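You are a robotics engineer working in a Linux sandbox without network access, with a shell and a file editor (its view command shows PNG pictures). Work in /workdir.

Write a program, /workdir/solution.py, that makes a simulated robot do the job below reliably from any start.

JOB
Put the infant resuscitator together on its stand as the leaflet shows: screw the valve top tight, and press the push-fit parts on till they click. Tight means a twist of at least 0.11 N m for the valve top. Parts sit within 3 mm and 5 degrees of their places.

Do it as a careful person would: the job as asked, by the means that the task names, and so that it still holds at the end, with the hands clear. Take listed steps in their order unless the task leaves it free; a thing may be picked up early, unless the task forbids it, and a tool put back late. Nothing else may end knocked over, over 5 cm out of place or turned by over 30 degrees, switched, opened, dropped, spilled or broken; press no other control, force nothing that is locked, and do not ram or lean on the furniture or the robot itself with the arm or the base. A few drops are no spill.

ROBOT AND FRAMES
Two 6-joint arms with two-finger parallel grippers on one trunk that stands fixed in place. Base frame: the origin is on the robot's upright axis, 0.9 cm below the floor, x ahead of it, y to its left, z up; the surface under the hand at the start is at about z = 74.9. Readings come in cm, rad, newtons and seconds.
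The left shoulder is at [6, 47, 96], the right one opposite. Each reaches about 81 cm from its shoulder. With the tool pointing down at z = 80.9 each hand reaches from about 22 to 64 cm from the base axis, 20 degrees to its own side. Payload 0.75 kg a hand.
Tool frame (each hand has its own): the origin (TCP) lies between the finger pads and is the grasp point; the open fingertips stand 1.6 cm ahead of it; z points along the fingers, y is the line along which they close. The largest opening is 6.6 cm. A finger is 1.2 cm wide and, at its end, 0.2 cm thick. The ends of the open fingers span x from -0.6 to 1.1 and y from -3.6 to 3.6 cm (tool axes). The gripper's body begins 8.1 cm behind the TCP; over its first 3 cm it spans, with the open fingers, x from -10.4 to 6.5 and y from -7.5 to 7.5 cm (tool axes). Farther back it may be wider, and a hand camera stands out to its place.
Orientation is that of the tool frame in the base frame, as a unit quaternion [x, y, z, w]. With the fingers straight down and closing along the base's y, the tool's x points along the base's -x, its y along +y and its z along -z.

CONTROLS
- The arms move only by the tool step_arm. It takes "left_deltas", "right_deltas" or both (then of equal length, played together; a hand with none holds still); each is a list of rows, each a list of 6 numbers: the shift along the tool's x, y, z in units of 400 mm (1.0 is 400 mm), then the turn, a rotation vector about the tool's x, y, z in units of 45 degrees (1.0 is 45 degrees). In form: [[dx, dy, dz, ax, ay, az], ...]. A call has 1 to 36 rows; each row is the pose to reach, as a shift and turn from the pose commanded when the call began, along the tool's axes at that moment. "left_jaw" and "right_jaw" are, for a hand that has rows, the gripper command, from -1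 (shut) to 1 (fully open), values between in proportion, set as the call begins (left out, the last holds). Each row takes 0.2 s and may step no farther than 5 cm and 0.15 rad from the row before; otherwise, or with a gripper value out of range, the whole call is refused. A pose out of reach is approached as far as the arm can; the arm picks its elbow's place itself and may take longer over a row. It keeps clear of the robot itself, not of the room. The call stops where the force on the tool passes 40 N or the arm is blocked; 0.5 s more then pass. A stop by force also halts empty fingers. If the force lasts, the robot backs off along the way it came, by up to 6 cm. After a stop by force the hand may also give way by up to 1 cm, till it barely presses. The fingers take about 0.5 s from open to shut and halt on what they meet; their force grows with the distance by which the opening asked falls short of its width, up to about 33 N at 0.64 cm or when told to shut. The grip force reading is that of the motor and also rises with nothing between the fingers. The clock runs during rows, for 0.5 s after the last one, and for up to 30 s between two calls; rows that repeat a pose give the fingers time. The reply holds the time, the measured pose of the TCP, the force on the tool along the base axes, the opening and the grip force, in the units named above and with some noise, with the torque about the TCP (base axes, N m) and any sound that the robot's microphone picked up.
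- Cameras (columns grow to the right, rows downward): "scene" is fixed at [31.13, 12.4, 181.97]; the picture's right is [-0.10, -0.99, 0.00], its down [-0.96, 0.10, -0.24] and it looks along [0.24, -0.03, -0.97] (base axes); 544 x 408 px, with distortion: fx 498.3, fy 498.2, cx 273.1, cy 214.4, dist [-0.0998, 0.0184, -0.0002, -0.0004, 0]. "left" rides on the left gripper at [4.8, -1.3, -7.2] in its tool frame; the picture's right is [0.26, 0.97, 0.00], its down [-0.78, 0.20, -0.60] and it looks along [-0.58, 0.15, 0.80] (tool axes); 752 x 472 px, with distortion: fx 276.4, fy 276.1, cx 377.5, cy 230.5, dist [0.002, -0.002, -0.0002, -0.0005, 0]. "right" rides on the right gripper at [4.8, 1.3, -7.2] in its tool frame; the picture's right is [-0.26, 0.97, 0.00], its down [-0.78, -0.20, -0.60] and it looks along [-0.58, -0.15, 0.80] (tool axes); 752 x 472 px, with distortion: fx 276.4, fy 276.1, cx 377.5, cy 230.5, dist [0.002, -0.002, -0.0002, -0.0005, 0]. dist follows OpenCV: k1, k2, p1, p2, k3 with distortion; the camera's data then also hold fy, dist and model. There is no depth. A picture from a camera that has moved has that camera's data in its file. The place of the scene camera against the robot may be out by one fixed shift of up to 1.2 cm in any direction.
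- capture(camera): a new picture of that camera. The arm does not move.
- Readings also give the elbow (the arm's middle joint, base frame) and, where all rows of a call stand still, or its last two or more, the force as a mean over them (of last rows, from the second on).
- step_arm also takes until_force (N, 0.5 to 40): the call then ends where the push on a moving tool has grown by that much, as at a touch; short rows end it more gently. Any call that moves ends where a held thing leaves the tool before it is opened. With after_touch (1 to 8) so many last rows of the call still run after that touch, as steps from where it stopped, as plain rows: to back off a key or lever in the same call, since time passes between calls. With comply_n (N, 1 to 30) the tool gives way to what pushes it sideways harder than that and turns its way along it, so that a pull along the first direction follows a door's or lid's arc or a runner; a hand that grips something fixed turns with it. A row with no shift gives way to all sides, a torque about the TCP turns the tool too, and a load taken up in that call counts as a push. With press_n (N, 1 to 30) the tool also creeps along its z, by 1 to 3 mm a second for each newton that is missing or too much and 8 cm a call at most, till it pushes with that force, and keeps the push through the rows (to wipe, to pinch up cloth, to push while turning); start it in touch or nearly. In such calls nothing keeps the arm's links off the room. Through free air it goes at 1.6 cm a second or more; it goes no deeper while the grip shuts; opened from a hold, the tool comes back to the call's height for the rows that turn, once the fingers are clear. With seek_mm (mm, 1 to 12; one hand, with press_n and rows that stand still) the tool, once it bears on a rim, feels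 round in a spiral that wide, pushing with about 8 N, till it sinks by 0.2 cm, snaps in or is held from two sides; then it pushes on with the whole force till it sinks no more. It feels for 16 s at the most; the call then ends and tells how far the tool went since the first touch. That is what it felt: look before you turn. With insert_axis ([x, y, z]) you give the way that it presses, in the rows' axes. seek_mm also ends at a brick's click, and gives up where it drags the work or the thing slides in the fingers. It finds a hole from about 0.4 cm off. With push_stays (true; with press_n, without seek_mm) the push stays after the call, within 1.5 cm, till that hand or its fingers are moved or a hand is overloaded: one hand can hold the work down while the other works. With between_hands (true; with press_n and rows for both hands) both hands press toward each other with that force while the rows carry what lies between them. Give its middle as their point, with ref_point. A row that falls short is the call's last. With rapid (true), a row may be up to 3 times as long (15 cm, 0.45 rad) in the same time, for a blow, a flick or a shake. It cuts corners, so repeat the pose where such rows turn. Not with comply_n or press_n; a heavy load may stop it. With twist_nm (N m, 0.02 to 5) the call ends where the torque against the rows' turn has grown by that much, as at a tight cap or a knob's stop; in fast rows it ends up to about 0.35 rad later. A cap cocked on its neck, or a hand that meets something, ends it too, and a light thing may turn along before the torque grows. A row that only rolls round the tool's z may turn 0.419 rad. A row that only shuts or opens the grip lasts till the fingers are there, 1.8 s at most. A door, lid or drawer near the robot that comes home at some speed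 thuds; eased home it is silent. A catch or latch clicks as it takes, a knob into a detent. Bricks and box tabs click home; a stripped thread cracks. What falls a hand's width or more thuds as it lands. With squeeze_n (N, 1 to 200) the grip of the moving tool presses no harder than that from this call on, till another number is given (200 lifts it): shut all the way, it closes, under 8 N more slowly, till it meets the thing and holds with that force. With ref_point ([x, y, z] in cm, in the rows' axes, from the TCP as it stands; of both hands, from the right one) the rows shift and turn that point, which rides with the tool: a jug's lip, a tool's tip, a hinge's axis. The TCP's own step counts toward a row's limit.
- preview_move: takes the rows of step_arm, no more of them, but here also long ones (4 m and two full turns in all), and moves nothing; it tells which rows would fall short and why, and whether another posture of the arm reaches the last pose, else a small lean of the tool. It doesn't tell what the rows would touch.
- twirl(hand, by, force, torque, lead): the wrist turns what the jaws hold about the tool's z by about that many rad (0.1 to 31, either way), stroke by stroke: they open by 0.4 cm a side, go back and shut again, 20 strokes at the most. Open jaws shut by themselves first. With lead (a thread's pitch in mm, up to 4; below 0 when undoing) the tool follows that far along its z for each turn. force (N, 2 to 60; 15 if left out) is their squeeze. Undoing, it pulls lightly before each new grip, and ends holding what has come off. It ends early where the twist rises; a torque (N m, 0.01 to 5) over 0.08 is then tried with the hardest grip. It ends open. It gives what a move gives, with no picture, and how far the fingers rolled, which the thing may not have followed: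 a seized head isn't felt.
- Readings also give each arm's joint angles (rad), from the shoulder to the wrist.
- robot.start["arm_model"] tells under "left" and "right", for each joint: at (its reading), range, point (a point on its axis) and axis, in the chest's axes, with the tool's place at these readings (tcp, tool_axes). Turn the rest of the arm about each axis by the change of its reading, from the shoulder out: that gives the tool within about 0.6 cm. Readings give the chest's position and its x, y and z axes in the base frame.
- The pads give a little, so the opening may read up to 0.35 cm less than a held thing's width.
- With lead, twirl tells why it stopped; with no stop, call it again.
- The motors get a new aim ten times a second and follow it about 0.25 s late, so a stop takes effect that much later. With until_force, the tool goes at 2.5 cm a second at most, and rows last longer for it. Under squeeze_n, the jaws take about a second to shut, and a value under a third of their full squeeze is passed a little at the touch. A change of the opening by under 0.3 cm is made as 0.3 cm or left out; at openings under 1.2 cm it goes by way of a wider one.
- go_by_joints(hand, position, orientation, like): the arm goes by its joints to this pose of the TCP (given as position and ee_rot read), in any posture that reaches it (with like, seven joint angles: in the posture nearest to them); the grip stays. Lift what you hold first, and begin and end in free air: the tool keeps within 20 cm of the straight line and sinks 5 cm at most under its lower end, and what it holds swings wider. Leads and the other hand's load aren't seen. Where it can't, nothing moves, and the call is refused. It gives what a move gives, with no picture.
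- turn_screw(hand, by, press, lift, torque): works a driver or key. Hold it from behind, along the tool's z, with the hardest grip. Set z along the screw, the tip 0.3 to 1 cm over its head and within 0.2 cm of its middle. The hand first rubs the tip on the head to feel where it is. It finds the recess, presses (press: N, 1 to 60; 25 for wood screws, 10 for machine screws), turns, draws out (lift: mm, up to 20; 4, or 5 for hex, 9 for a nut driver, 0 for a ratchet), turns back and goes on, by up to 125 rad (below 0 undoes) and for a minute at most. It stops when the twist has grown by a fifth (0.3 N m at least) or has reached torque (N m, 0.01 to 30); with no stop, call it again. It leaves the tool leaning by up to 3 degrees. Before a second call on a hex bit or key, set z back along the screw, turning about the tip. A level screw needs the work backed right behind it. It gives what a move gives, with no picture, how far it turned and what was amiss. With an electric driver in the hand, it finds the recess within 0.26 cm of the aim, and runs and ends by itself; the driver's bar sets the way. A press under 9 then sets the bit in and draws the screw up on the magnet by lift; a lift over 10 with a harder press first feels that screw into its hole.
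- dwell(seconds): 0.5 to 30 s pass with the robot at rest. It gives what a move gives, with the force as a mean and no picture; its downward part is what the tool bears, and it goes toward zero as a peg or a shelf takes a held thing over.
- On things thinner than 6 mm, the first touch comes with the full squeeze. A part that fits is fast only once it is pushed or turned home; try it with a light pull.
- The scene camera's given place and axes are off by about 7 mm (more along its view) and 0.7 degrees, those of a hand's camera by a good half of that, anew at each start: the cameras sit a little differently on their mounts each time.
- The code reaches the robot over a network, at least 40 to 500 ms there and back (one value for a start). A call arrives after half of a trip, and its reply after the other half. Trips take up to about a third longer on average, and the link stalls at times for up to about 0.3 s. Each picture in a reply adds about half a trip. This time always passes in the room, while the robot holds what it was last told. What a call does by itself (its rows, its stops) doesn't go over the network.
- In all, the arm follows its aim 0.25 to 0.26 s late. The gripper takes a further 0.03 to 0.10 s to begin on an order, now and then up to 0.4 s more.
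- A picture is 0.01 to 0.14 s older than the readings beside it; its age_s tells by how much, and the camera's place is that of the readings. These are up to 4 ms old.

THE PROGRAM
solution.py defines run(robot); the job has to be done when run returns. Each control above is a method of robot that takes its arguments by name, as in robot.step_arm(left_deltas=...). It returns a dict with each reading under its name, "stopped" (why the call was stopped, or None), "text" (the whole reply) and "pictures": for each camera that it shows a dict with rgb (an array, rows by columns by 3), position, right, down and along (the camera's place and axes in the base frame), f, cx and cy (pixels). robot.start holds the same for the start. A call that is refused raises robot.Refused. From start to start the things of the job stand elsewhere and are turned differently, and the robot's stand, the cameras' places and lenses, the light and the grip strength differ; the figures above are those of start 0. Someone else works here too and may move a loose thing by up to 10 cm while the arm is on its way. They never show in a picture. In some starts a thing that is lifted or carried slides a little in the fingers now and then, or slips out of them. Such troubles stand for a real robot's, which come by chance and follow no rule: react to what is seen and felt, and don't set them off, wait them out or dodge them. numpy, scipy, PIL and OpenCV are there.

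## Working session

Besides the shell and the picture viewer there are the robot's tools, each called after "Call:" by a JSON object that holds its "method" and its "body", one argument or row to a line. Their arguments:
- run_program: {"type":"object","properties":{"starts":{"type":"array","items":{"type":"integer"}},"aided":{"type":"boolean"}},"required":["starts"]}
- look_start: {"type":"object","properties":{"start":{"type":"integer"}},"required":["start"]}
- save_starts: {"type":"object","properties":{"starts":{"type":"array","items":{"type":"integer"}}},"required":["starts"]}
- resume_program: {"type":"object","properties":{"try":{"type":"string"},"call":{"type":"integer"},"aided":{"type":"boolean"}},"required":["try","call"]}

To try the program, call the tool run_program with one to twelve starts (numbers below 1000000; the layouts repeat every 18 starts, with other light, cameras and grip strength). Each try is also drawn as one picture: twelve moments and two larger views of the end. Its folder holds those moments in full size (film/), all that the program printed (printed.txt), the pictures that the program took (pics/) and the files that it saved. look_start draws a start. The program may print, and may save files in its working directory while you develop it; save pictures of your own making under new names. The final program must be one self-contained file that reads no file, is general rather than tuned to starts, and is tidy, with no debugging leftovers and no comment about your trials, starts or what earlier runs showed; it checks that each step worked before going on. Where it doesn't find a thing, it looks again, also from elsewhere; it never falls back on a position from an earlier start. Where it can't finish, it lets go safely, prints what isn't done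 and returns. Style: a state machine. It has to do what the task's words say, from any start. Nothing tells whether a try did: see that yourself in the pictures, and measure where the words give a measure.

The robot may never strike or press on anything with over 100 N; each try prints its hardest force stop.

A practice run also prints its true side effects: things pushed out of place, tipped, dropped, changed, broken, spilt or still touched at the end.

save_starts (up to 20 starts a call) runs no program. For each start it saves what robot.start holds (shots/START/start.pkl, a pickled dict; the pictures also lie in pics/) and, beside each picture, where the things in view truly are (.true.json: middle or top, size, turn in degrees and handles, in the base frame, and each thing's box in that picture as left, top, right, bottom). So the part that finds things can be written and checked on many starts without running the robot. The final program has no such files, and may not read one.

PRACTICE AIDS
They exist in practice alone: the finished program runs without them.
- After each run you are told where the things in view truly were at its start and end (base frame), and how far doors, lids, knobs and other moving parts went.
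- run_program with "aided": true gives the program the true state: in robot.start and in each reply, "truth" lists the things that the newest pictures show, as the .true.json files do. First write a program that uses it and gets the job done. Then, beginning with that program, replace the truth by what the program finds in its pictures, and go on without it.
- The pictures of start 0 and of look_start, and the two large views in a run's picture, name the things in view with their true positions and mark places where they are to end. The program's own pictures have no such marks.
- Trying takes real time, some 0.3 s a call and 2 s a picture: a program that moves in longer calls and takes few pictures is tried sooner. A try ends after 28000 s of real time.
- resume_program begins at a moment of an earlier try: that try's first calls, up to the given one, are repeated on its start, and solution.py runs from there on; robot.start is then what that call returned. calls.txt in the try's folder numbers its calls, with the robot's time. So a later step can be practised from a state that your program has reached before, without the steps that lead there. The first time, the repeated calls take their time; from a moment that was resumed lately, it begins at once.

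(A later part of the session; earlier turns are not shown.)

```bash
cd /workdir; cat src/h_job.py
```

```text
# ---------------------------------------------------------------------------------------------
# The job
# ---------------------------------------------------------------------------------------------

YAWS = np.radians(np.arange(0, 360, 10))
TILTS = np.radians(np.arange(-180, 180, 5))
ROLL = np.eye(6)[5]
# Where a hand surveys the table from: how far ahead and outward, and its turn inward and tilt.
LOOKOUTS = [(25, 30, 0, -0.15), (36, 18, 0.5, 0.1), (42, 28, 0, 0.05), (48, 34, 0, 0.25), (36, 42, -0.15, 0)]
SIDE_ARM = 0.4                  # its handiest bearing, from the line to the right shoulder
TIGHT = 0.22                    # N m as the motor reads it; the wrist's own friction is about 0.03 of that
SLID = [0.25, 0.05, 0.25, 0.05, 0.12, 0.05]                      # how far a part may have shifted in the fingers
BY_THE_SIDE = {BAG: Grip(9.7, 5.95, 6.6, give=0.5, bite=0.5),    # where it narrows, so that it cannot slide up
               BODY: Grip(1.45, 4.0, 5.4, bite=0.5),             # clear of the bag and the thread
               LIMITER: Grip(0.84, 3.9, 5.6, bite=0.45, endwise=True)}      # together with the side arm under it


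class Job:
    """A state machine: each state is a method that does one step, checks it and returns the next state.

    Getting ready:      survey > search > calibrate > choose_spot (> pull_stand)
    For each part:      (sight_side_arm >) approach (> search) > pick > carry (> put_down) > align > insert, then
      if it is laid on:   release > check
      if it is pushed on: push > release > check (> press_home, squeeze_home or mend > check)
      the valve top:      steady > hold_body > screw > let_go > release > check
    Ending:             sight_side_arm > square_up > finish
    Trouble in any state leads to recover, and too much of it to give_up.
    """

    def __init__(self, robot):
        self.link = Link(robot)
        self.world = World(self.link)
        self.things, self.hands = self.world.things, self.world.hands
        self.to_do = list(LEAFLET_ORDER)
        self.tries = collections.Counter()
        self.hand, self.grip, self.seat, self.spot = self.hands[0], None, None, None
        self.tight = False

    def run(self, state):
        while state:
            state = self.step(state)

    def step(self, state):
        try:
            return state()
        except (Trouble, ValueError, LookupError, cv2.error) as trouble:
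            print(f"{state.__name__}: {trouble}")
            return self.recover if self.may_try("recover", 10) and not isinstance(trouble, Hopeless) else self.give_up

    def may_try(self, what, times):
        """Counts an attempt at something, for the part that is being mounted."""
        self.tries[what, len(self.to_do)] += 1
        return self.tries[what, len(self.to_do)] <= times

    # What the states share

    @property
    def kind(self):
        return self.to_do[0] if self.to_do else None

    @property
    def part(self):
        return self.things.get(self.kind)

    @property
    def held(self):
        return self.part and self.part.parent is self.hand

    @property
    def fast(self):
        """Whether the part has clicked home or is screwed tight."""
        return {"push": self.link.clicks > 0, "screw": self.tight, "lay": False}[self.kind.fit]

    @property
    def tower(self):
        return [self.things[kind] for kind in [STAND] + LEAFLET_ORDER if kind not in self.to_do]

    def astray(self):
        """The part's pose on its seat."""
        return inv(self.seat) @ self.part.pose_on(self.things[self.kind.on])

    def height(self):
        return self.astray()[2, 3]

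    def foot(self):
        """The held part's foot in the tool's frame."""
        return self.part.pose_on(self.hand)[:3, 3]

    def goal(self, height):
        """The tool's pose that puts the held part so far above its seat."""
        return self.things[self.kind.on].pose @ self.seat @ shift(z=height) @ inv(self.part.pose_on(self.hand))

    def sees(self, hand, thing, *others):
        picture = hand.look()
        for other in others:
            self.world.measure(picture, other)
        return self.world.measure(picture, thing).seen

    def shake_tower(self, turn=0.012):
        """The tower stands loosely in the socket, so it may lean when it is touched, and turn by its side arm."""
        if HOUSING not in self.to_do:
            turn = FIXED if BODY in self.to_do else max(turn, 0.04 * (self.kind is LIMITER))
            self.things[HOUSING].loosen([0.05, 0.05, 0.03, 0.008, 0.008, turn])

    def expect_on_seat(self):
        spread = [0.1, 0.1, 0.3, 0.05, 0.05, FIXED if self.kind.round else 0.1]
        self.world.place(self.kind, self.things[self.kind.on], self.seat, spread)

    def watch(self):
        """Measures the part and the top of the tower with both hands' cameras; tells if the part was seen."""
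        seen = any([self.sees(hand, self.part, *self.tower[-6:]) for hand in (self.hand.other, self.hand)])
        if seen:
            self.world.mind_spout([hand.picture for hand in self.hands], self.part)
        return seen

    def holds(self):
        """Whether the part is still felt or seen between the fingers; if it is seen, it is measured there."""
        gap = self.hand.arm.gap
        if gap < min(0.3 * self.grip.width - 0.15, 0.5):
            return False
        for spread in (0.3, 1.0, 3.0):
            self.part.loosen(spread * np.array(SLID))
            if self.sees(self.hand, self.part):
                return norm(self.part.centre - put(self.hand.pose, TIP)) < self.kind.size + 0.7
        return gap > 0.18

    def reach(self, hand, thing, held, q, opening, tolerance=0.35):
        """Brings the open fingers down round a thing, making sure on the way that it is still there."""
        hand.travel(hand.arm.ik(raised(thing.pose @ held, 5), q), jaw=opening)
        for rise in (5, 2):
            if rise < 5:
                hand.line(raised(thing.pose @ held, rise))
            if not self.sees(hand, thing):
                raise Trouble(f"the {thing.kind.name} is no longer where it was")
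        hand.correct(raised(thing.pose @ held, 2), tolerance=0.12)
        if not hand.arrive(thing.pose @ held, tolerance=tolerance):
            raise Trouble(f"the fingers do not get down to the {thing.kind.name}")

    def take_by_the_side(self, hand, thing, also=()):
        """Grips a part of the tower with the fingers about level, clear also of these postures of the other arm."""
        grip, name = BY_THE_SIDE[thing.kind], thing.kind.name
        yaw, tilt, side = grid(YAWS, np.radians(np.arange(75, 121, 5)), (-1, 1))
        holds = grip.pose(yaw, tilt * side)
        poses = thing.pose @ holds
        q, cost = Space(hand, also=also).postures(poses, grip.opening, *(poses @ shift(z=z) for z in (-2, -4, -6)))
        if np.isinf(cost.min()):
            raise Trouble(f"the {name} cannot be held")
        held, q = holds[cost.argmin()], q[cost.argmin()]
        hand.travel(hand.arm.ik(thing.pose @ held @ shift(z=-6), q), jaw=grip.opening)
        self.shake_tower()
        for back in (2.5, 0):
            if not self.sees(hand, thing):
                raise Trouble(f"the {name} is no longer where it was")
            hand.line(thing.pose @ held @ shift(z=-back), 0.2)
        hand.arrive(thing.pose @ held)
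        hand.arm.shut()
        if abs(grip.misfit(hand.arm.gap)) > 2:
            raise Trouble(f"the fingers missed the {name}")

    @staticmethod
    def leave_by_the_side(hand, thing):
        hand.relax()
        hand.arm.set_jaw(BY_THE_SIDE[thing.kind].opening)
        hand.line(hand.pose @ shift(z=-6))

    # Getting ready

    def sweep(self):
        """A search in new pictures: from the scene camera and from each free hand, a little elsewhere every time."""
        if not self.may_try("search", 7):
            raise Hopeless("there is nowhere else to look")
        count = self.tries["search", len(self.to_do)] - 1
        aside = shift(*(count > 0) * spin(Z, 2.4 * count)[:2, 0] * [3, 7])
        for hand in self.hands:
            hand.park()
        pictures = [self.world.look("scene")]
        for hand in [self.hand.other] if self.held else self.hands:
            for x, y, turn, tilt in LOOKOUTS:
                pose = aside @ shift(x, hand.outward * y, 109) @ pointing(-hand.outward * turn, tilt)
                q = hand.arm.ik(pose, hand.rest)
                if Space(hand).clearance(q, OPEN) > 2:
                    hand.travel(q.clip(hand.arm.low + 0.08, hand.arm.high - 0.08), jaw=OPEN)
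                    pictures.append(hand.look())
            hand.park()
        return Search(self.world, pictures)

    def survey(self):
        """Finds how the hands' cameras sit and brings the arms to rest."""
        for hand in self.hands:
            hand.arm.anchor()
            self.world.measure_fingers(hand.look(), hand)
            hand.arm.follow([hand.rest])
        return self.search

    def search(self):
        """Looks for the loose parts on the table; one that was lost over the tower may have fallen onto its seat."""
        self.sweep().find_all(self.to_do)
        if self.part:
            return self.calibrate if self.kind is HOUSING else self.approach
        if self.seat is None:
            return self.search
        self.expect_on_seat()
        return self.check

    def calibrate(self):
        """Looks at the stand from several sides, which shows how the arms' readings err."""
        stand = self.things[STAND]
        for hand in self.hands:
            seen = 0
            for distance, elevation, bearing in ((24, 0.7, 0.7), (22, 0.7, -0.7), (18, 1.3, 0)):
                hand.view(stand.centre, distance, elevation, bearing)
                seen += self.sees(hand, stand, *self.world.near(hand.pose[:3, 3], 25, stand))
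            hand.park()
            if seen < 2:
                raise Trouble("the stand is no longer where it was")
        return self.choose_spot

    def choose_spot(self):
        """Finds a free place for the stand where a hand can stand upright above the valve top."""
        stand = self.things[STAND]
        here = stand.centre[:2]
        spots = here + np.stack(grid(np.arange(-24, 25), np.arange(-24, 25)), 1)
        spots = spots[norm(spots - here, axis=1).argsort()]
        left, right = (norm(spots - hand.arm.shoulder[:2], axis=1) for hand in self.hands)
        cost = (0.3 * (left - 60).clip(0) ** 2 + 0.3 * (right - 58).clip(0) ** 2
                + 4 * (np.minimum(left, right) - 54).clip(0) ** 2 + 0.3 * norm(spots - here, axis=1))
        others = [thing for thing in self.world.everything if thing is not stand and thing.parent is stand.parent]
        others = cKDTree(np.vstack([put(thing.pose, thing.kind.skin)[:, :2] for thing in others]))
        plate = put(stand.pose, STAND.skin[(np.abs(STAND.skin).max(1) > 7) & (STAND.skin[:, 2] < 0.1)])[:, :2] - here
        room = min(others.query(plate + here)[0].min() - 0.1, 1.5)
        i = next(i for i in cost.argsort() if i == 0 or (
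            self.world.inland(plate + spots[i]).min() > 1
            and others.query(plate + np.linspace(here, spots[i], 12)[:, None], distance_upper_bound=2)[0].min() > room))
        dbg(here, spots[i], left[i], right[i], cost[0], cost[i])
        if cost[0] - cost[i] < 15 or not self.may_try("pull", 4):
            return self.carry if self.held else self.approach
        self.spot = spots[i]
        return self.put_down if self.held else self.pull_stand

    def pull_stand(self):
        """Takes the stand by the wall of its socket and slides it, bearing some of its weight."""
        stand, grip = self.things[STAND], STAND.grip
        way = np.r_[self.spot - stand.centre[:2], 0]
        yaw, tilt = grid(YAWS, np.radians(np.arange(0, 41, 5)))
        holds = grip.pose(yaw, tilt)
        plans = []
        for hand in self.hands:
            space = Space(hand, [stand])
            q, cost = space.from_above(stand.pose @ holds, grip.opening, 5)
            cost += space.cost(hand.arm.ik(shift(*way) @ stand.pose @ holds, q), grip.opening) + 2 * tilt ** 2
            lever = abs(np.cross(stand.centre - hand.arm.shoulder, unit(way))[2])
            plans.append((cost.min() + lever / 60, hand, holds[cost.argmin()], q[cost.argmin()]))
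        cost, hand, held, q = min(plans, key=lambda plan: plan[0])
        if np.isinf(cost):
            return self.approach
        self.hand = hand
        self.reach(hand, stand, held, q, grip.opening)
        hand.arm.set_jaw(0)
        start, extra = hand.pose, np.zeros(6)
        hand.arm.urge = np.array([0, -1, -1, 0, 0, 0])
        hand.arm.glide(hand.bearing(start, 4 * UP))
        for share in [*np.linspace(0, 1, int(norm(way) / 2.5) + 2)[1:], 1, 1]:
            pose = shift(*way * share) @ start
            if hand.arm.glide(hand.bearing(pose, 4 * UP + 4 * unit(way)) + extra, 6):
                break
            extra[0] = np.clip(extra[0] + 0.7 * (hand.arm.ik(pose, q) - hand.q)[0], -0.08, 0.08)
        hand.relax()
        hand.arm.set_jaw(grip.opening)
        moved = shift(*(put(hand.pose, TIP) - put(start, TIP))[:2])
        self.world.note(STAND, moved @ stand.pose, 1.0)
        hand.line(shift(z=5) @ hand.pose)
        self.find_stand(hand)
        return self.choose_spot

    def find_stand(self, hand):
        stand = self.things[STAND]
        hand.view(stand.centre, 22, 0.8)
        picture = hand.look()
        if not (self.world.measure(picture, stand).seen
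                or self.world.measure(picture, self.world.note(STAND, stand.pose, 2.0)).seen):
            self.sweep().find_stand()
        hand.park()

    # Fetching a part

    def sight_side_arm(self):
        """Looks how the tower is turned, since the next step goes by the valve body's side arm."""
        left, right = self.hands
        left.park()
        right.view(self.things[BODY].centre, 18, 0.5)
        self.shake_tower(0.08)
        picture = right.look()
        if not {thing.kind for thing in self.tower if self.world.measure(picture, thing).seen} & {BODY, LIMITER}:
            raise Trouble("the valve body is no longer where it was")
        return self.approach if self.to_do else self.square_up

    def approach(self):
        """Takes a close look at the part and at what lies round it, and another if it is not where it was."""
        if not self.part:
            return self.search
        was, axis, count = self.part.centre, self.part.pose[:3, 2], self.tries["look", len(self.to_do)]
        self.hand = hand = min(self.hands, key=lambda hand: norm(was - hand.arm.shoulder))
        hand.other.park()
        bearing = 0.7 * np.sin(2.1 * count) + 0.8 * hand.broadside(was, axis) * (self.kind is LIMITER)
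        hand.view(was, 16 + self.kind.size, 1.0, bearing)
        picture, around = hand.look(), self.world.near(was, 18, *self.tower)
        Search(self.world, [picture]).find_again([thing for thing in around if thing.parent is self.world.table])
        if self.part and norm(self.part.centre - was) < 0.8:
< truncated lines 311-409 >
...lying) - azimuth(spots[which] - hand.arm.shoulder)
        if not self.kind.round:
            cost += np.abs(wrap(turn - heading(seat) + azimuth(seat[:3, 3] - hand.arm.shoulder)))
        best = (cost + 5 * lean(lying)).argmin()
        if np.isinf(cost[best]) or not self.may_try("put down", 6):
            raise Trouble(f"there is no place to set the {self.kind.name} down")
        hand.travel(hand.arm.ik(raised(poses[best], 4), q[best]))
        hand.arrive(poses[best])
        hand.arm.set_jaw(self.grip.opening)
        self.world.let_fall(part)
        hand.withdraw()
        return self.choose_spot if self.kind is HOUSING else self.approach

    # Mounting it

    def align(self):
        """Brings the part right over its seat, as both hands' cameras see it."""
        hand, kind = self.hand, self.kind
        if not self.holds():
            raise Trouble(f"the {kind.name} has left the fingers")
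        if self.grip.misfit(hand.arm.gap) < -1 and self.may_try("grip again", 2):
            return self.put_down
        self.shake_tower()
        picture = hand.other.look()
        if not any([self.world.measure(picture, thing).seen for thing in self.tower]):
            raise Trouble("the stand is no longer where it was")
        self.watch()
        if self.world.mind_knob(picture, self.part) and self.may_try("turn round", 3):
            return self.carry
        hand.line(self.goal(kind.entry + 0.7), 0.15)
        self.watch()
        return self.insert

    def lower(self, depth, beside):
        """Lowers the part in short steps, keeping it over its seat, until it is so deep or bears on something."""
        hand, stalls = self.hand, 0
        while self.height() > depth + 0.1 and stalls < 3:
            height = self.height()
            threading = abs(height - self.kind.narrows - 0.2) < 0.6
            if not stalls:
                hand.correct(beside @ self.goal(height), self.foot(), 0.06 if threading else 0.15, free=False)
            step = min(0.3 if threading else 0.6, height - depth + 0.1) + 0.12 * stalls
            hand.line(beside @ self.goal(height - step), 0.1, free=False)
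            stalls = stalls + 1 if self.height() > height - 0.06 else 0
            dbg('lower', stalls, self.astray()[:3, 3], hand.arm.gap, self.link.reply[hand.side + '_ft_force'][2])

    def insert(self):
        """Lowers the part onto its seat; where it catches on a rim, it is lifted and aimed a little aside."""
        hand, kind = self.hand, self.kind
        count = self.tries["insert", len(self.to_do)]
        beside = shift(*spin(Z, 2.4 * count)[:2, 0] * 0.035 * np.sqrt(max(count - 1, 0)))
        for depth in sorted({max(kind.narrows - 0.5, kind.drop), kind.drop}, reverse=True):
            self.lower(depth, beside)
            self.shake_tower()
            if not self.holds():
                raise Trouble(f"the {kind.name} has left the fingers")
            self.watch()
            dbg('seen', self.astray()[:3, 3], np.degrees(lean(self.astray())))
            caught = self.height() > min(depth + 1.1, kind.narrows - 0.22)
            if caught or norm(self.astray()[:2, 3]) > 0.7 or lean(self.astray()) > 0.2:
                hand.line(shift(z=kind.entry + 1.0 - self.height()) @ hand.pose, 0.15)
                if not self.may_try("insert", 20):
                    raise Trouble(f"the {kind.name} does not go on")
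                return self.carry if count % 3 == 2 or lean(self.astray()) > 0.1 else self.align
        return {"push": self.push, "screw": self.steady, "lay": self.release}[kind.fit]

    def push(self):
        """Pushes the part as hard as it can be without sliding in the fingers.

        Two are only set on lightly: the diverter, whose turn is checked before it clicks, and the limiter.
        """
        hand = self.hand
        hand.press(self.goal(0), self.foot(), 5 if self.kind in (DIVERTER, LIMITER) else 0.55 * hand.arm.grip_force)
        return self.release

    def release(self):
        """Lets go of the part and draws the fingers off it."""
        self.hand.relax()
        self.hand.arm.set_jaw(self.kind.grip.opening)
        self.expect_on_seat()
        self.hand.withdraw()
        return self.check

    def check(self):
        """Goes on to the next part only if this one is seen in its place and has clicked, where it should."""
        kind = self.kind
        self.things[STAND].loosen([0.1, 0.1, 0.01, 0.001, 0.001, 0.01])
        self.shake_tower()
        seen = self.watch()
        if not seen and not self.fast:
            self.expect_on_seat()
            self.hand.view(self.part.centre, 16, 0.7)
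            seen = self.sees(self.hand, self.part) or self.world.measure_above(self.hand.look(), self.part)
        seated = norm(self.astray()[:3, 3]) < 0.28 and lean(self.astray()) < 0.08
        dbg('CHECK', kind.name, seen, self.fast, self.astray()[:3, 3], np.degrees(lean(self.astray())), np.degrees(heading(self.astray())), truth(kind))
        popped = self.link.pops and self.link.clicks < (kind.fit == "push")
        if popped and self.may_try("mend", 2):
            return self.mend
        if not popped and (self.fast or (seen and seated and kind.fit == "lay")):
            self.to_do.pop(0)
            self.seat, self.link.clicks, self.link.pops, self.world.whim = None, 0, 0, 0
            return self.sight_side_arm if self.kind in (DIVERTER, LIMITER, None) else self.approach
        if not seen:
            self.world.forget(kind)
            raise Trouble(f"the {kind.name} did not stay on")
        askew = kind is DIVERTER and abs(heading(self.astray())) > 0.06 and self.may_try("turn", 3)
        started = self.height() < kind.narrows - 0.2 and not askew
        if started and kind.fit == "screw":
            return self.hold_body
        if started and kind is LIMITER and self.may_try("squeeze", 3):
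            return self.squeeze_home
        if started and kind.ledge and self.may_try("press", 4):
            return self.press_home
        if popped:
            raise Hopeless("a joint has come loose and does not click home again")
        if not self.may_try("take off", 4):
            raise Trouble(f"the {kind.name} does not go home")
        return self.approach

    def press_home(self):
        """Presses on the part from above with both fingertips."""
        hand, part, (radius, height) = self.hand, self.part, self.kind.ledge
        hand.other.park()
        opening = max(2 * radius - 0.2, 0)
        yaw, tilt = grid(YAWS, np.radians(np.arange(-55, 56, 5)))
        presses = shift(z=height + 0.5) @ pointing(yaw, tilt) @ shift(-TIP[0] - 0.4 * np.sign(tilt), 0, -TIP[2])
        q, cost = Space(hand).from_above(part.pose @ presses, opening, 5)
        best = (cost + tilt ** 2).argmin()
        if np.isinf(cost[best]):
            raise Trouble(f"the {self.kind.name} cannot be pressed from above")
        self.reach(hand, part, presses[best], q[best], opening, 0.9)
        hand.press(shift(z=-0.5) @ part.pose @ presses[best], TIP, 34 if self.kind.fit == "push" else 6)
        hand.line(shift(z=2) @ hand.pose)
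        hand.withdraw()
        self.expect_on_seat()
        return self.check

    def squeeze_home(self):
        """Squeezes the limiter and the side arm together, since a hard push on that arm would tip the tower."""
        left, self.hand = self.hands
        left.park()
        self.take_by_the_side(self.hand, self.part)
        if not self.fast:
            self.hand.press(self.hand.pose, TIP, 5 * self.tries["squeeze", len(self.to_do)])
        self.leave_by_the_side(self.hand, self.part)
        self.expect_on_seat()
        return self.check

    def mend(self):
        """A joint has popped loose: presses the bag and the valve body down again, until one of them clicks."""
        hand, clicks = self.hand, self.link.clicks
        hand.other.park()
        for kind in (BAG, BODY):
            if kind not in self.to_do and self.link.clicks <= clicks:
                self.take_by_the_side(hand, self.things[kind])
                hand.press(hand.pose, TIP, 36)
                self.leave_by_the_side(hand, self.things[kind])
        hand.view(self.part.centre, 16, 0.7)
        return self.check

    def steady(self):
        """Sets the valve top on its thread and leaves the screwing to the hand that is nearer."""
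        body = self.things[BODY]
        self.hand.press(self.goal(0), self.foot(), 6)
        self.hand.relax()
        self.hand.arm.set_jaw(TOP.grip.opening)
        self.part.loosen([0.05, 0.05, 0.1, 0.02, 0.02, FIXED], body)
        self.hand = min(self.hands, key=lambda hand: norm(body.centre - hand.arm.shoulder))
        return self.hold_body

    def upright_on_top(self):
        """The posture, with the wrist not rolled, that holds the valve top most nearly along its axis."""
        arm, foot = self.hand.arm, self.part.pose[:3, 3]
        x, y, _ = foot - arm.shoulder
        poses = pointing(np.arctan2(y, x), np.radians(np.arange(60))) @ shift(z=-TIP[2])
        q = arm.ik(shift(*foot + TOP.grip.height * UP) @ poses, self.hand.rest)
        return q[(self.hand.room(q)[:, 2] > 0).argmax()]

    def hold_body(self):
        """The other hand takes the valve body from the side, so that it cannot turn along."""
        hand, helper, body = self.hand, self.hand.other, self.things[BODY]
        upright = self.upright_on_top()
        if norm(hand.pose[:3, 3] - self.part.centre) > 3:
            helper.withdraw()
            helper.park()
            hand.travel(hand.arm.ik(hand.arm.fk(upright) @ shift(5, 0, -1), upright), jaw=TOP.grip.opening)
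            self.sees(hand, self.part, body)
            hand.line(hand.arm.fk(self.upright_on_top()))
        self.take_by_the_side(helper, body, [(upright + roll * ROLL, OPEN) for roll in np.arange(-3, 3.1, 0.4)])
        return self.screw

    def twist(self, more):
        replies = [self.link.reply] + [self.link.call("dwell", seconds=0.5) for _ in range(more)]
        return np.mean([reply[self.hand.side + "_torque"][2] for reply in replies])

    def screw(self):
        """One stroke of the wrist, or less if the twist shows that the valve top is tight."""
        hand, arm, top = self.hand, self.hand.arm, self.part
        if not self.may_try("stroke", 12):
            raise Trouble("the valve top does not get tight")
        arm.set_jaw(TOP.grip.opening)
        top.settle(self.things[BODY], shift(z=self.height()) @ self.seat, [0.03, 0.03, 0.2, 0.01, 0.01, FIXED])
        q = hand.as_read(arm.ik(raised(hand.pose, 0.4), hand.q))
        arm.follow([q, q * (1 - ROLL) - 2.75 * ROLL])
        self.shake_tower()
        self.watch()
        pose = arm.fk(self.upright_on_top() * (1 - ROLL) + hand.q * ROLL)
        if not hand.arrive(pose, TIP * UP):
            return self.screw
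        arm.shut(20)
        dbg('stroke', self.astray()[:3, 3], np.degrees(np.pi - lean(pose)), truth(TOP), truth(BODY))
        if abs(arm.gap - TOP.grip.width) > 0.5:
            raise Trouble("the fingers missed the valve top")
        aim = hand.bearing(hand.pose, -3 * UP)
        for angle in np.arange(0.3, 5.5, 0.3):
            if arm.drive([aim + angle * ROLL] * 2):
                break
            if self.twist(0) > TIGHT - 0.03 and self.twist(5) > TIGHT:
                dbg('tight', angle, self.twist(5), self.height())
                self.tight = self.height() < 0.35
                if self.tight:
                    return self.let_go
        return self.screw

    def let_go(self):
        """The other hand lets go of the valve body, after pressing it home again if it has popped loose."""
        helper = self.hand.other
        self.hand.relax()
        if self.link.clicks < 0:
            helper.press(helper.pose, TIP, 26)
        self.leave_by_the_side(helper, self.things[BODY])
        return self.release

    # Ending

    def square_up(self):
        """Turns the whole resuscitator in the socket until side arm and spout are square to the stand."""
        if self.link.clicks < 0:
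            raise Hopeless("a joint has come loose")
        hand, grip = self.hands[1], LIMITER.grip
        stand, housing, body, limiter = (self.things[kind] for kind in (STAND, HOUSING, BODY, LIMITER))
        askew = np.mean([wrap(4 * heading(self.things[kind].pose_on(stand))) / 4 for kind in (BODY, DIVERTER)])
        dbg('askew', np.degrees(askew), truth(BODY), truth(STAND))
        holds = grip.pose(*grid(YAWS, TILTS[np.abs(TILTS) < 1.6]))
        q, cost = Space(hand, [limiter]).from_above(limiter.pose @ holds, grip.opening, 5)
        if abs(askew) < np.radians(2) or np.isinf(cost.min()) or not self.may_try("square up", 3):
            return self.finish if abs(askew) < np.radians(5) else self.give_up
        self.reach(hand, limiter, holds[cost.argmin()], q[cost.argmin()], grip.opening)
        hand.arm.set_jaw(0, 6)
        hand.line(body.pose @ spin(Z, -askew) @ inv(body.pose) @ hand.pose, 0.1)
        hand.arm.set_jaw(grip.opening)
        housing.settle(stand, housing.pose_on(stand) @ spin(Z, -askew), [0.1, 0.1, 0.05, 0.01, 0.01, 0.1])
        hand.withdraw()
        return self.sight_side_arm

    def finish(self):
        for hand in self.hands:
            hand.park()
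        print("The resuscitator is put together.")

    def recover(self):
        """Gets the hands clear, keeping hold of the part if it is still held, and looks where the stand is."""
        self.world.whim = min(self.world.whim + 1, 3)
        for hand in self.hands:
            hand.arm.anchor()
        if self.held and self.fast:
            return self.release
        if self.held and not self.holds():
            self.world.forget(self.kind)
        for hand in [self.hand.other] if self.held else self.hands:
            hand.get_clear()
        if STAND not in self.things:
            return self.search
        self.find_stand(self.hand.other)
        if not self.to_do:
            return self.sight_side_arm
        if self.part and self.part.parent in self.tower:
            return self.check
        if self.held:
            return self.choose_spot if self.kind is HOUSING else self.carry
        if self.part and self.tries["recover", len(self.to_do)] % 3 == 0:
            self.world.false_leads[self.kind].append(self.part.centre)
            return self.search
        return self.calibrate if self.kind is HOUSING else self.approach

    def give_up(self):
        """Sets down what is held, gets the hands clear and says what is left to do."""
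        steps = [self.put_down] if self.held else []
        self.tries.clear()
        for step in steps + [hand.get_clear for hand in self.hands]:
            try:
                step()
            except Trouble as trouble:
                print(f"give_up: {trouble}")
        print("Not done:", ", ".join(f"mounting the {kind.name}" for kind in self.to_do) or "squaring up")


def run(robot):
    job = Job(robot)
    job.run(job.survey)
```

```bash
cd /workdir; sed -n 308,412p src/h_job.py
```

```text
        picture, around = hand.look(), self.world.near(was, 18, *self.tower)
        Search(self.world, [picture]).find_again([thing for thing in around if thing.parent is self.world.table])
        if self.part and norm(self.part.centre - was) < 0.8:
            self.world.mind_knob(picture, self.part)
            return self.pick
        self.world.false_leads[self.kind].append(was)
        return self.approach if self.may_try("look", 30) and count % 3 < 2 else self.search

    def seats(self):
        """The poses that the part may end in, one for each turn about the tower's axis that the leaflet allows."""
        base = self.things[self.kind.on].pose @ self.kind.seat
        if self.kind is BODY:
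            yaws = heading(self.things[STAND].pose) + np.arange(4) * np.pi / 2
            yaws = yaws[np.abs(wrap(yaws - azimuth(self.hands[1].arm.shoulder - base[:3, 3]) - SIDE_ARM)) < 0.82]
        elif self.kind is DIVERTER:
            yaws = heading(self.things[BODY].pose) + np.array([np.pi])
        else:
            yaws = YAWS
        return base @ spin(Z, yaws - heading(base))

    def plan_hold(self, hand, grip):
        """The cost, tool pose and posture of the best way to hold the part, both to take it and to mount it."""
        kind, pose = self.kind, self.part.pose
        step = 10 if abs(pose[2, 2]) > 0.9 else 5
        yaw, tilt = grid(np.radians(np.arange(0, 360, step)) + np.arctan2(pose[2, 1], pose[2, 0]), TILTS)
        holds = grip.pose(yaw, tilt)
        slant = np.abs((pose @ holds)[:, 2, 1])
        fair = (slant < 0.66) & (lean(pose @ holds) > np.pi - 1.1)
        holds, tilt = holds[fair], tilt[fair]
        q, cost = Space(hand, [self.part], bare=self.part).from_above(pose @ holds, grip.opening, 5)
        if np.isinf(cost).all():
            return np.inf, None, None
        space, mounting = Space(hand, [self.part]), np.full(len(holds), np.inf)
        if not kind.round:
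            mounting = np.min([space.from_above(seat @ holds, grip.opening, kind.rise)[1] for seat in self.seats()], 0)
        elif not grip.endwise:
            for each in np.unique(tilt[np.isfinite(cost)]):
                poses = shift(z=kind.drop) @ self.seats() @ grip.pose(0, each)
                mounting[tilt == each] = space.from_above(poses, grip.opening, kind.rise)[1].min()
        cost += np.minimum(mounting + 0.5 * np.sin(tilt) ** 2, 10 + 5 * np.abs(tilt)) + 4 * slant[fair]
        dbg('hold', hand.side, cost.min(), np.degrees(tilt[cost.argmin()]), slant[fair][cost.argmin()], q[cost.argmin()])
        return cost.min(), holds[cost.argmin()], q[cost.argmin()]

    def pick(self):
        """Grips the part and lifts it; a thin flange is first drawn away from whatever it could catch under."""
        part = self.part
        for hand, grip in itertools.product((self.hand, self.hand.other), (self.kind.grip, *self.kind.spares)):
            cost, held, q = self.plan_hold(hand, grip)
            if np.isfinite(cost):
                break
        else:
            raise Trouble(f"the {self.kind.name} cannot be taken where it is")
        self.hand, self.grip = hand, grip
        hand.other.park()
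        self.reach(hand, part, held, q, grip.opening)
        if grip.off:
            hand.arm.set_jaw(grip.width + 0.05)
        hand.arm.shut()
        if abs(grip.misfit(hand.arm.gap)) > 1 and self.may_try("grip again", 2):
            hand.arm.set_jaw(grip.opening)
            raise Trouble(f"the fingers have no good hold on the {self.kind.name}")
        pose = part.pose_on(hand)
        part.settle(hand, shift(y=grip.off - put(pose, grip.height * UP)[1]) @ pose, 0.5 * np.array(SLID))
        against = self.world.footprints(hand)
        against = against[norm(against - part.centre[:2], axis=1) < self.kind.size + 0.5]
        if self.kind.fit == "lay" and len(against):
            hand.line(shift(*0.6 * unit(part.centre[:2] - against.mean(0)), 0.15) @ hand.pose, 0.1, free=False)
        hand.line(raised(hand.pose, 5))
        if not self.holds():
            raise Trouble(f"the {self.kind.name} did not come along")
        return self.carry

    def carry(self):
        """Brings the part above its seat, and the other hand's camera beside it."""
        hand, kind, part = self.hand, self.kind, self.part
        seats = self.seats()
        poses = shift(z=kind.drop) @ seats @ inv(part.pose_on(hand))
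        q, cost = Space(hand, [part]).from_above(poses, self.grip.width + 1, kind.rise)
        if np.isinf(cost.min()) or self.grip.endwise:
            return self.put_down
        self.seat, low = inv(self.things[kind.on].pose) @ seats[cost.argmin()], q[cost.argmin()]
        high = hand.arm.ik(self.goal(kind.drop + kind.rise), low)
        hand.travel(high)
        entry = put(seats[0], kind.entry * UP)
        bearing = 0.7 * hand.other.broadside(entry, self.things[BODY].pose[:3, 0]) if kind is LIMITER else 0.0
        hand.other.view(entry, 15, 0.4, bearing, [(low, OPEN), (high, OPEN)])
        return self.align

    def put_down(self):
        """Sets the part down on a free spot, turned as nearly as it is to be mounted, to take it afresh."""
        hand, part = self.hand, self.part
        hand.other.park()
        spots = self.world.free_spots(hand, self.kind.size + 3)[:6]
        which, yaw, tilt = grid(range(len(spots)), YAWS[::2], np.radians(np.arange(-60, 61, 5)))
        held = part.pose_on(hand)
        lying = pointing(yaw, tilt) @ held
        lying[:, :3, 3] = spots[which] - lying[:, :3, :3] @ self.kind.centre
        lying[:, 2, 3] = spots[which, 2] + 0.25 - (lying[:, 2, :3] @ self.kind.skin.T).min(1)
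        poses = lying @ inv(held)
        q, cost = Space(hand, [part]).from_above(poses, self.grip.opening, 4)
        seat = self.seats()[0]
        turn = heading(lying) - azimuth(spots[which] - hand.arm.shoulder)
        if not self.kind.round:
            cost += np.abs(wrap(turn - heading(seat) + azimuth(seat[:3, 3] - hand.arm.shoulder)))
        best = (cost + 5 * lean(lying)).argmin()
```

```bash
cd /workdir; cat dev/cfg_drop.py; echo ----; cat dev/cfg0.py; echo ----; cat dev/harness.py; echo; ls runs | tail -30; df -h . | tail -1
```

```text
"dev only: lets parts fall on purpose, to exercise the recovery"
from harness import *
RESUME=None
def stop(job,name): return False
PLAN={160:{DISC:.1,RING:.3},161:{LIP:.1,RING:.5,MASK:.3},162:{HOUSING:.4,RING:.15,LIMITER:.3},163:{DISC:.5,TOP:.2,DIVERTER:.3},
      164:{BAG:.2,LIP:.4,RING:.7},165:{BODY:.3,RING:.25},166:{DISC:.3,LIP:.6,MASK:.1},167:{HOUSING:.1,TOP:.5,RING:.4},
      168:{BAG:.5,DIVERTER:.15,LIMITER:.6},169:{BODY:.6,LIP:.25},170:{DISC:.8,RING:.6},171:{HOUSING:.8,MASK:.6,DIVERTER:.6}}
try: TODO=dict(PLAN.get(int(os.getcwd().split('start')[1]),{}))
except Exception: TODO={}
_drive=Arm.drive
def drive(self,aims,*a,**k):
    j=G.job
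    if j and getattr(G,'state','')=='carry' and self is j.hand.arm and j.kind in TODO and len(aims)>4:
        n=max(int(len(aims)*TODO.pop(j.kind)),1)
        _drive(self,aims[:n]);_drive(self,[self.aim]*5,jaw=6.6);_drive(self,[self.aim]*5,jaw=0);log('  !! DROPPED',j.kind.name,j.part.centre)
        self.anchor();return 'dropped on purpose'
    return _drive(self,aims,*a,**k)
Arm.drive=drive
----
from harness import *
RESUME=None
def stop(job,name): return name=='recover' and job.tries['recover',len(job.to_do)]>3
----
"""dev wrapper: records calls, checkpoints states, logs errors against truth. Config in /workdir/dev/cfg.py"""
import main, lib, pickle, os, time, glob, traceback, importlib
from main import *
np.set_printoptions(precision=2,suppress=True,linewidth=220)
NAMES={'stand':'resuscitator stand','bag':'resuscitator bag','leaflet':'resuscitator leaflet'}
KINDS={k.name:k for k in vars(main).values() if isinstance(k,Kind)}
Kind.__reduce__=lambda s:(kind_named,(s.name,))
def kind_named(n): return KINDS[n]
Link.__getstate__=lambda s:{k:(v if k!='reply' else {a:b for a,b in v.items() if a!='pictures'}) for k,v in s.__dict__.items() if k!='robot'}
Link.pops=0;Arm.gripping=False
Hand.__getstate__=lambda s:dict(s.__dict__,picture=None)
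class G: truth={};f=None;rec=None;pic=0;t0=0;job=None;k=0
def log(*a): print(G.rec.n-1,*a,file=G.f,flush=True)
main.print=lambda *a:(log('PRINT',*a),print(*a))
main.dbg=lambda *a:log('   dbg',*[np.round(x,2) if isinstance(x,float) else x for x in a])
main.truth=lambda k:(lambda t:t and '%s %s yaw %d tilt %d'%(k.name,t['centre'],t['yaw'],t['tilt']))(tr(k))
def tcentre(kind,t): return np.array([{'valve body':2,'exhaust diverter':.55}.get(kind.name,0),0,t['size'][2]/2])
def tr(kind): return G.truth.get(NAMES.get(kind.name,kind.name))
def truepose(kind,t):
    R=spin(Z,np.radians(t['yaw'])+{'exhaust diverter':np.pi,'leaflet':np.pi/2}.get(kind.name,0))@spin(Y,np.radians(t['tilt']))
    return shift(*t['centre'])@R@shift(*-tcentre(kind,t))
def overlay(pic,kind,pose,screens,text,size=240):
    o=Outline(pic,kind,pose,screens,3.);cc=put(pose,kind.centre);c=pic.pixels(cc);h=max(kind.size*pic.f/max(cc[2],3)*1.15,16)
    im,M=lib.crop((255*(pic.rgb/255)**.75).astype(np.uint8),c,h,size)
    for p,w in zip(o.pixels@M[:,:2].T+M[:,2],o.weights): cv2.circle(im,tuple(int(v) for v in np.rint(p*8)),6,(255,0,255) if w>.3 else (255,255,0),-1,cv2.LINE_AA,3)
    if pic.camera.parent: im=im[::-1,::-1].copy()
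    im[:14]//=3;cv2.putText(im,text,(2,11),0,.4,(255,255,255),1,cv2.LINE_AA);return im
_pic=Link.picture
def picture(self,camera):
    o=self.robot.capture(camera=camera);self.listen(o)
    if o.get('heard'):log('  !! heard in capture',o['heard'])
    for n,t in lib.truth(o).items():
        old=G.truth.get(n);j=G.job;k=KINDS.get({v:k for k,v in NAMES.items()}.get(n,n));T=j and j.things.get(k)
        if old and norm(np.subtract(t['centre'],old['centre']))>1 and not (T and k is j.kind and T.parent is not j.world.table): log('  !! MOVED',n,old['centre'],t['centre'],t.get('tilt'))
    G.truth.update(lib.truth(o));o['pictures'][camera].update(cam=camera,n=G.rec.n-1);return o['pictures'][camera]
Link.picture=picture
_measure=World.measure
_track=main.track
def track(*a,**k): G.last=a[:5];return _track(*a,**k)
main.track=track
def measure(self,pic,thing,*a,**k):
    c0=thing.centre;fit=_measure(self,pic,thing,*a,**k);t=tr(thing.kind);P=thing.pose
    if fit.share>0.02:
        _,shape,exp,doubt,scr=G.last
        pickle.dump(dict(n=pic.data['n'],cam=pic.data['cam'],white=pic.white,kind=thing.kind.name,squash=None if shape is thing.kind else shape.solids[0].place,exp=exp,doubt=doubt,scr=[(next((k.name for k in KINDS.values() if k.solids is s),s),e) for s,e in scr],pose=fit.pose,q=fit.quality,share=fit.share,err=t and put(P,tcentre(thing.kind,t))-t['centre'],state=G.state,held=thing.parent in self.hands,loose=thing.parent is self.table),G.seen);G.seen.flush()
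        log('   see',pic.data['cam'],thing.kind.name,'q %.2f sh %.2f d %.0f'%(fit.quality,fit.share,norm(fit.pose[:3,3])),'moved',thing.centre-c0,*(('err',put(P,tcentre(thing.kind,t))-t['centre'],'tilt %.1f/%d'%(np.degrees(lean(P)),t['tilt'])) if t else ('tilt %.1f'%np.degrees(lean(P)),)))
        G.k+=1;cv2.imwrite('fits/%04d_%04d.jpg'%(G.rec.n-1,G.k),overlay(pic,thing.kind,fit.pose,self.screens(pic,thing),'%d %s %s %.2f'%(G.rec.n-1,pic.data['cam'][0],thing.kind.name,fit.quality))[...,::-1])
    return fit
World.measure=measure
_call=Link.call
def call(self,name,**kw):
    o=_call(self,name,**kw)
    x=[l for l in o['text'].split('\n') if not l.startswith(('left_','right_','chest','time','right joints','left joints','stops so'))]
    if x:log('  !!',x)
    return o
Link.call=call
_jaw=Arm.set_jaw
def set_jaw(self,*a,**k):
    _jaw(self,*a,**k);log('   jaw',self.side,a,'gap',self.gap,'force',self.grip_force)
Arm.set_jaw=set_jaw
_follow=Arm.follow
def follow(self,path,pace=1.,free=True,**k):
    q=self.q.copy();_follow(self,path,pace,free,**k)
    if free: print(self.side=='left' and 1 or 0,*q,*path[-1],*self.aim,*self.q,*self.urge,file=open('moves.txt','a'))
Arm.follow=follow
_line=Hand.line
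def line(self,pose,*a,**k):
    r=_line(self,pose,*a,**k);log('   line',self.side,'miss',put(self.pose,TIP)-put(pose,TIP),'q',self.q,'dq',np.round(1000*(self.q-self.arm.ik(pose,self.q)),1),'lean %.0f'%np.degrees(np.pi-lean(pose)));return r
Hand.line=line
_step=Job.step
def step(self,state):
    n=G.rec.n-1;G.state=name=state.__name__
    log('STATE',name,self.kind.name if self.to_do else '','t %.0f cpu %.0f'%(self.link.reply['time_s'],time.process_time()-G.t0))
    pickle.dump((self,name,G.truth),open('ck/%04d_%s.pkl'%(n,name),'wb'))
    if G.cfg.stop(self,name): return None
    return _step(self,state)
Job.step=step
_note=World.note
def note(self,kind,pose,spread):
    new=kind not in self.things;T=_note(self,kind,pose,spread);t=tr(kind)
    if new: log('   found',kind.name,T.centre,'tilt %.0f'%np.degrees(lean(pose)),*(('true',t['centre'],t['tilt']) if t else ()))
    return T
World.note=note
def run(robot,resume=None,rec=None):
    import cfg;G.cfg=cfg;G.t0=time.process_time()
    for d in('fits','ck'):os.makedirs(d,exist_ok=True)
    G.f=open('log.txt','w');G.seen=open('seen.pkl','wb');G.rec=robot=rec or lib.Rec(robot)
    try:
        if resume or robot.start['time_s']>0:
            r,n,*nm=resume or cfg.RESUME
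            job,name,G.truth=pickle.load(open(sorted(glob.glob(f'/workdir/runs/{r}*/ck/{n:04d}_{nm[0] if nm else ""}*.pkl'),key=os.path.getmtime)[0],'rb'));job.link.robot=robot;robot.n=n+1;G.job=job
            job.run(getattr(job,getattr(cfg,'STATE',None) or name))
        else:
            G.truth=lib.truth(robot.start);G.job=job=Job(robot);job.run(job.survey)
    except Exception:
        log(traceback.format_exc());print(traceback.format_exc()[-150:])
    log('END cpu %.0f'%(time.process_time()-G.t0))

037_start202
037_start203
037_start205
037_start206
037_start210
037_start211
038_start143
038_start144
038_start145
038_start146
038_start147
038_start149
038_start150
038_start151
038_start153
038_start205
038_start206
038_start211
039_start160
039_start161
039_start162
039_start163
039_start164
039_start165
039_start166
039_start167
039_start168
039_start169
039_start170
039_start171
/dev/vda        252G   12G   70G  15% /
```

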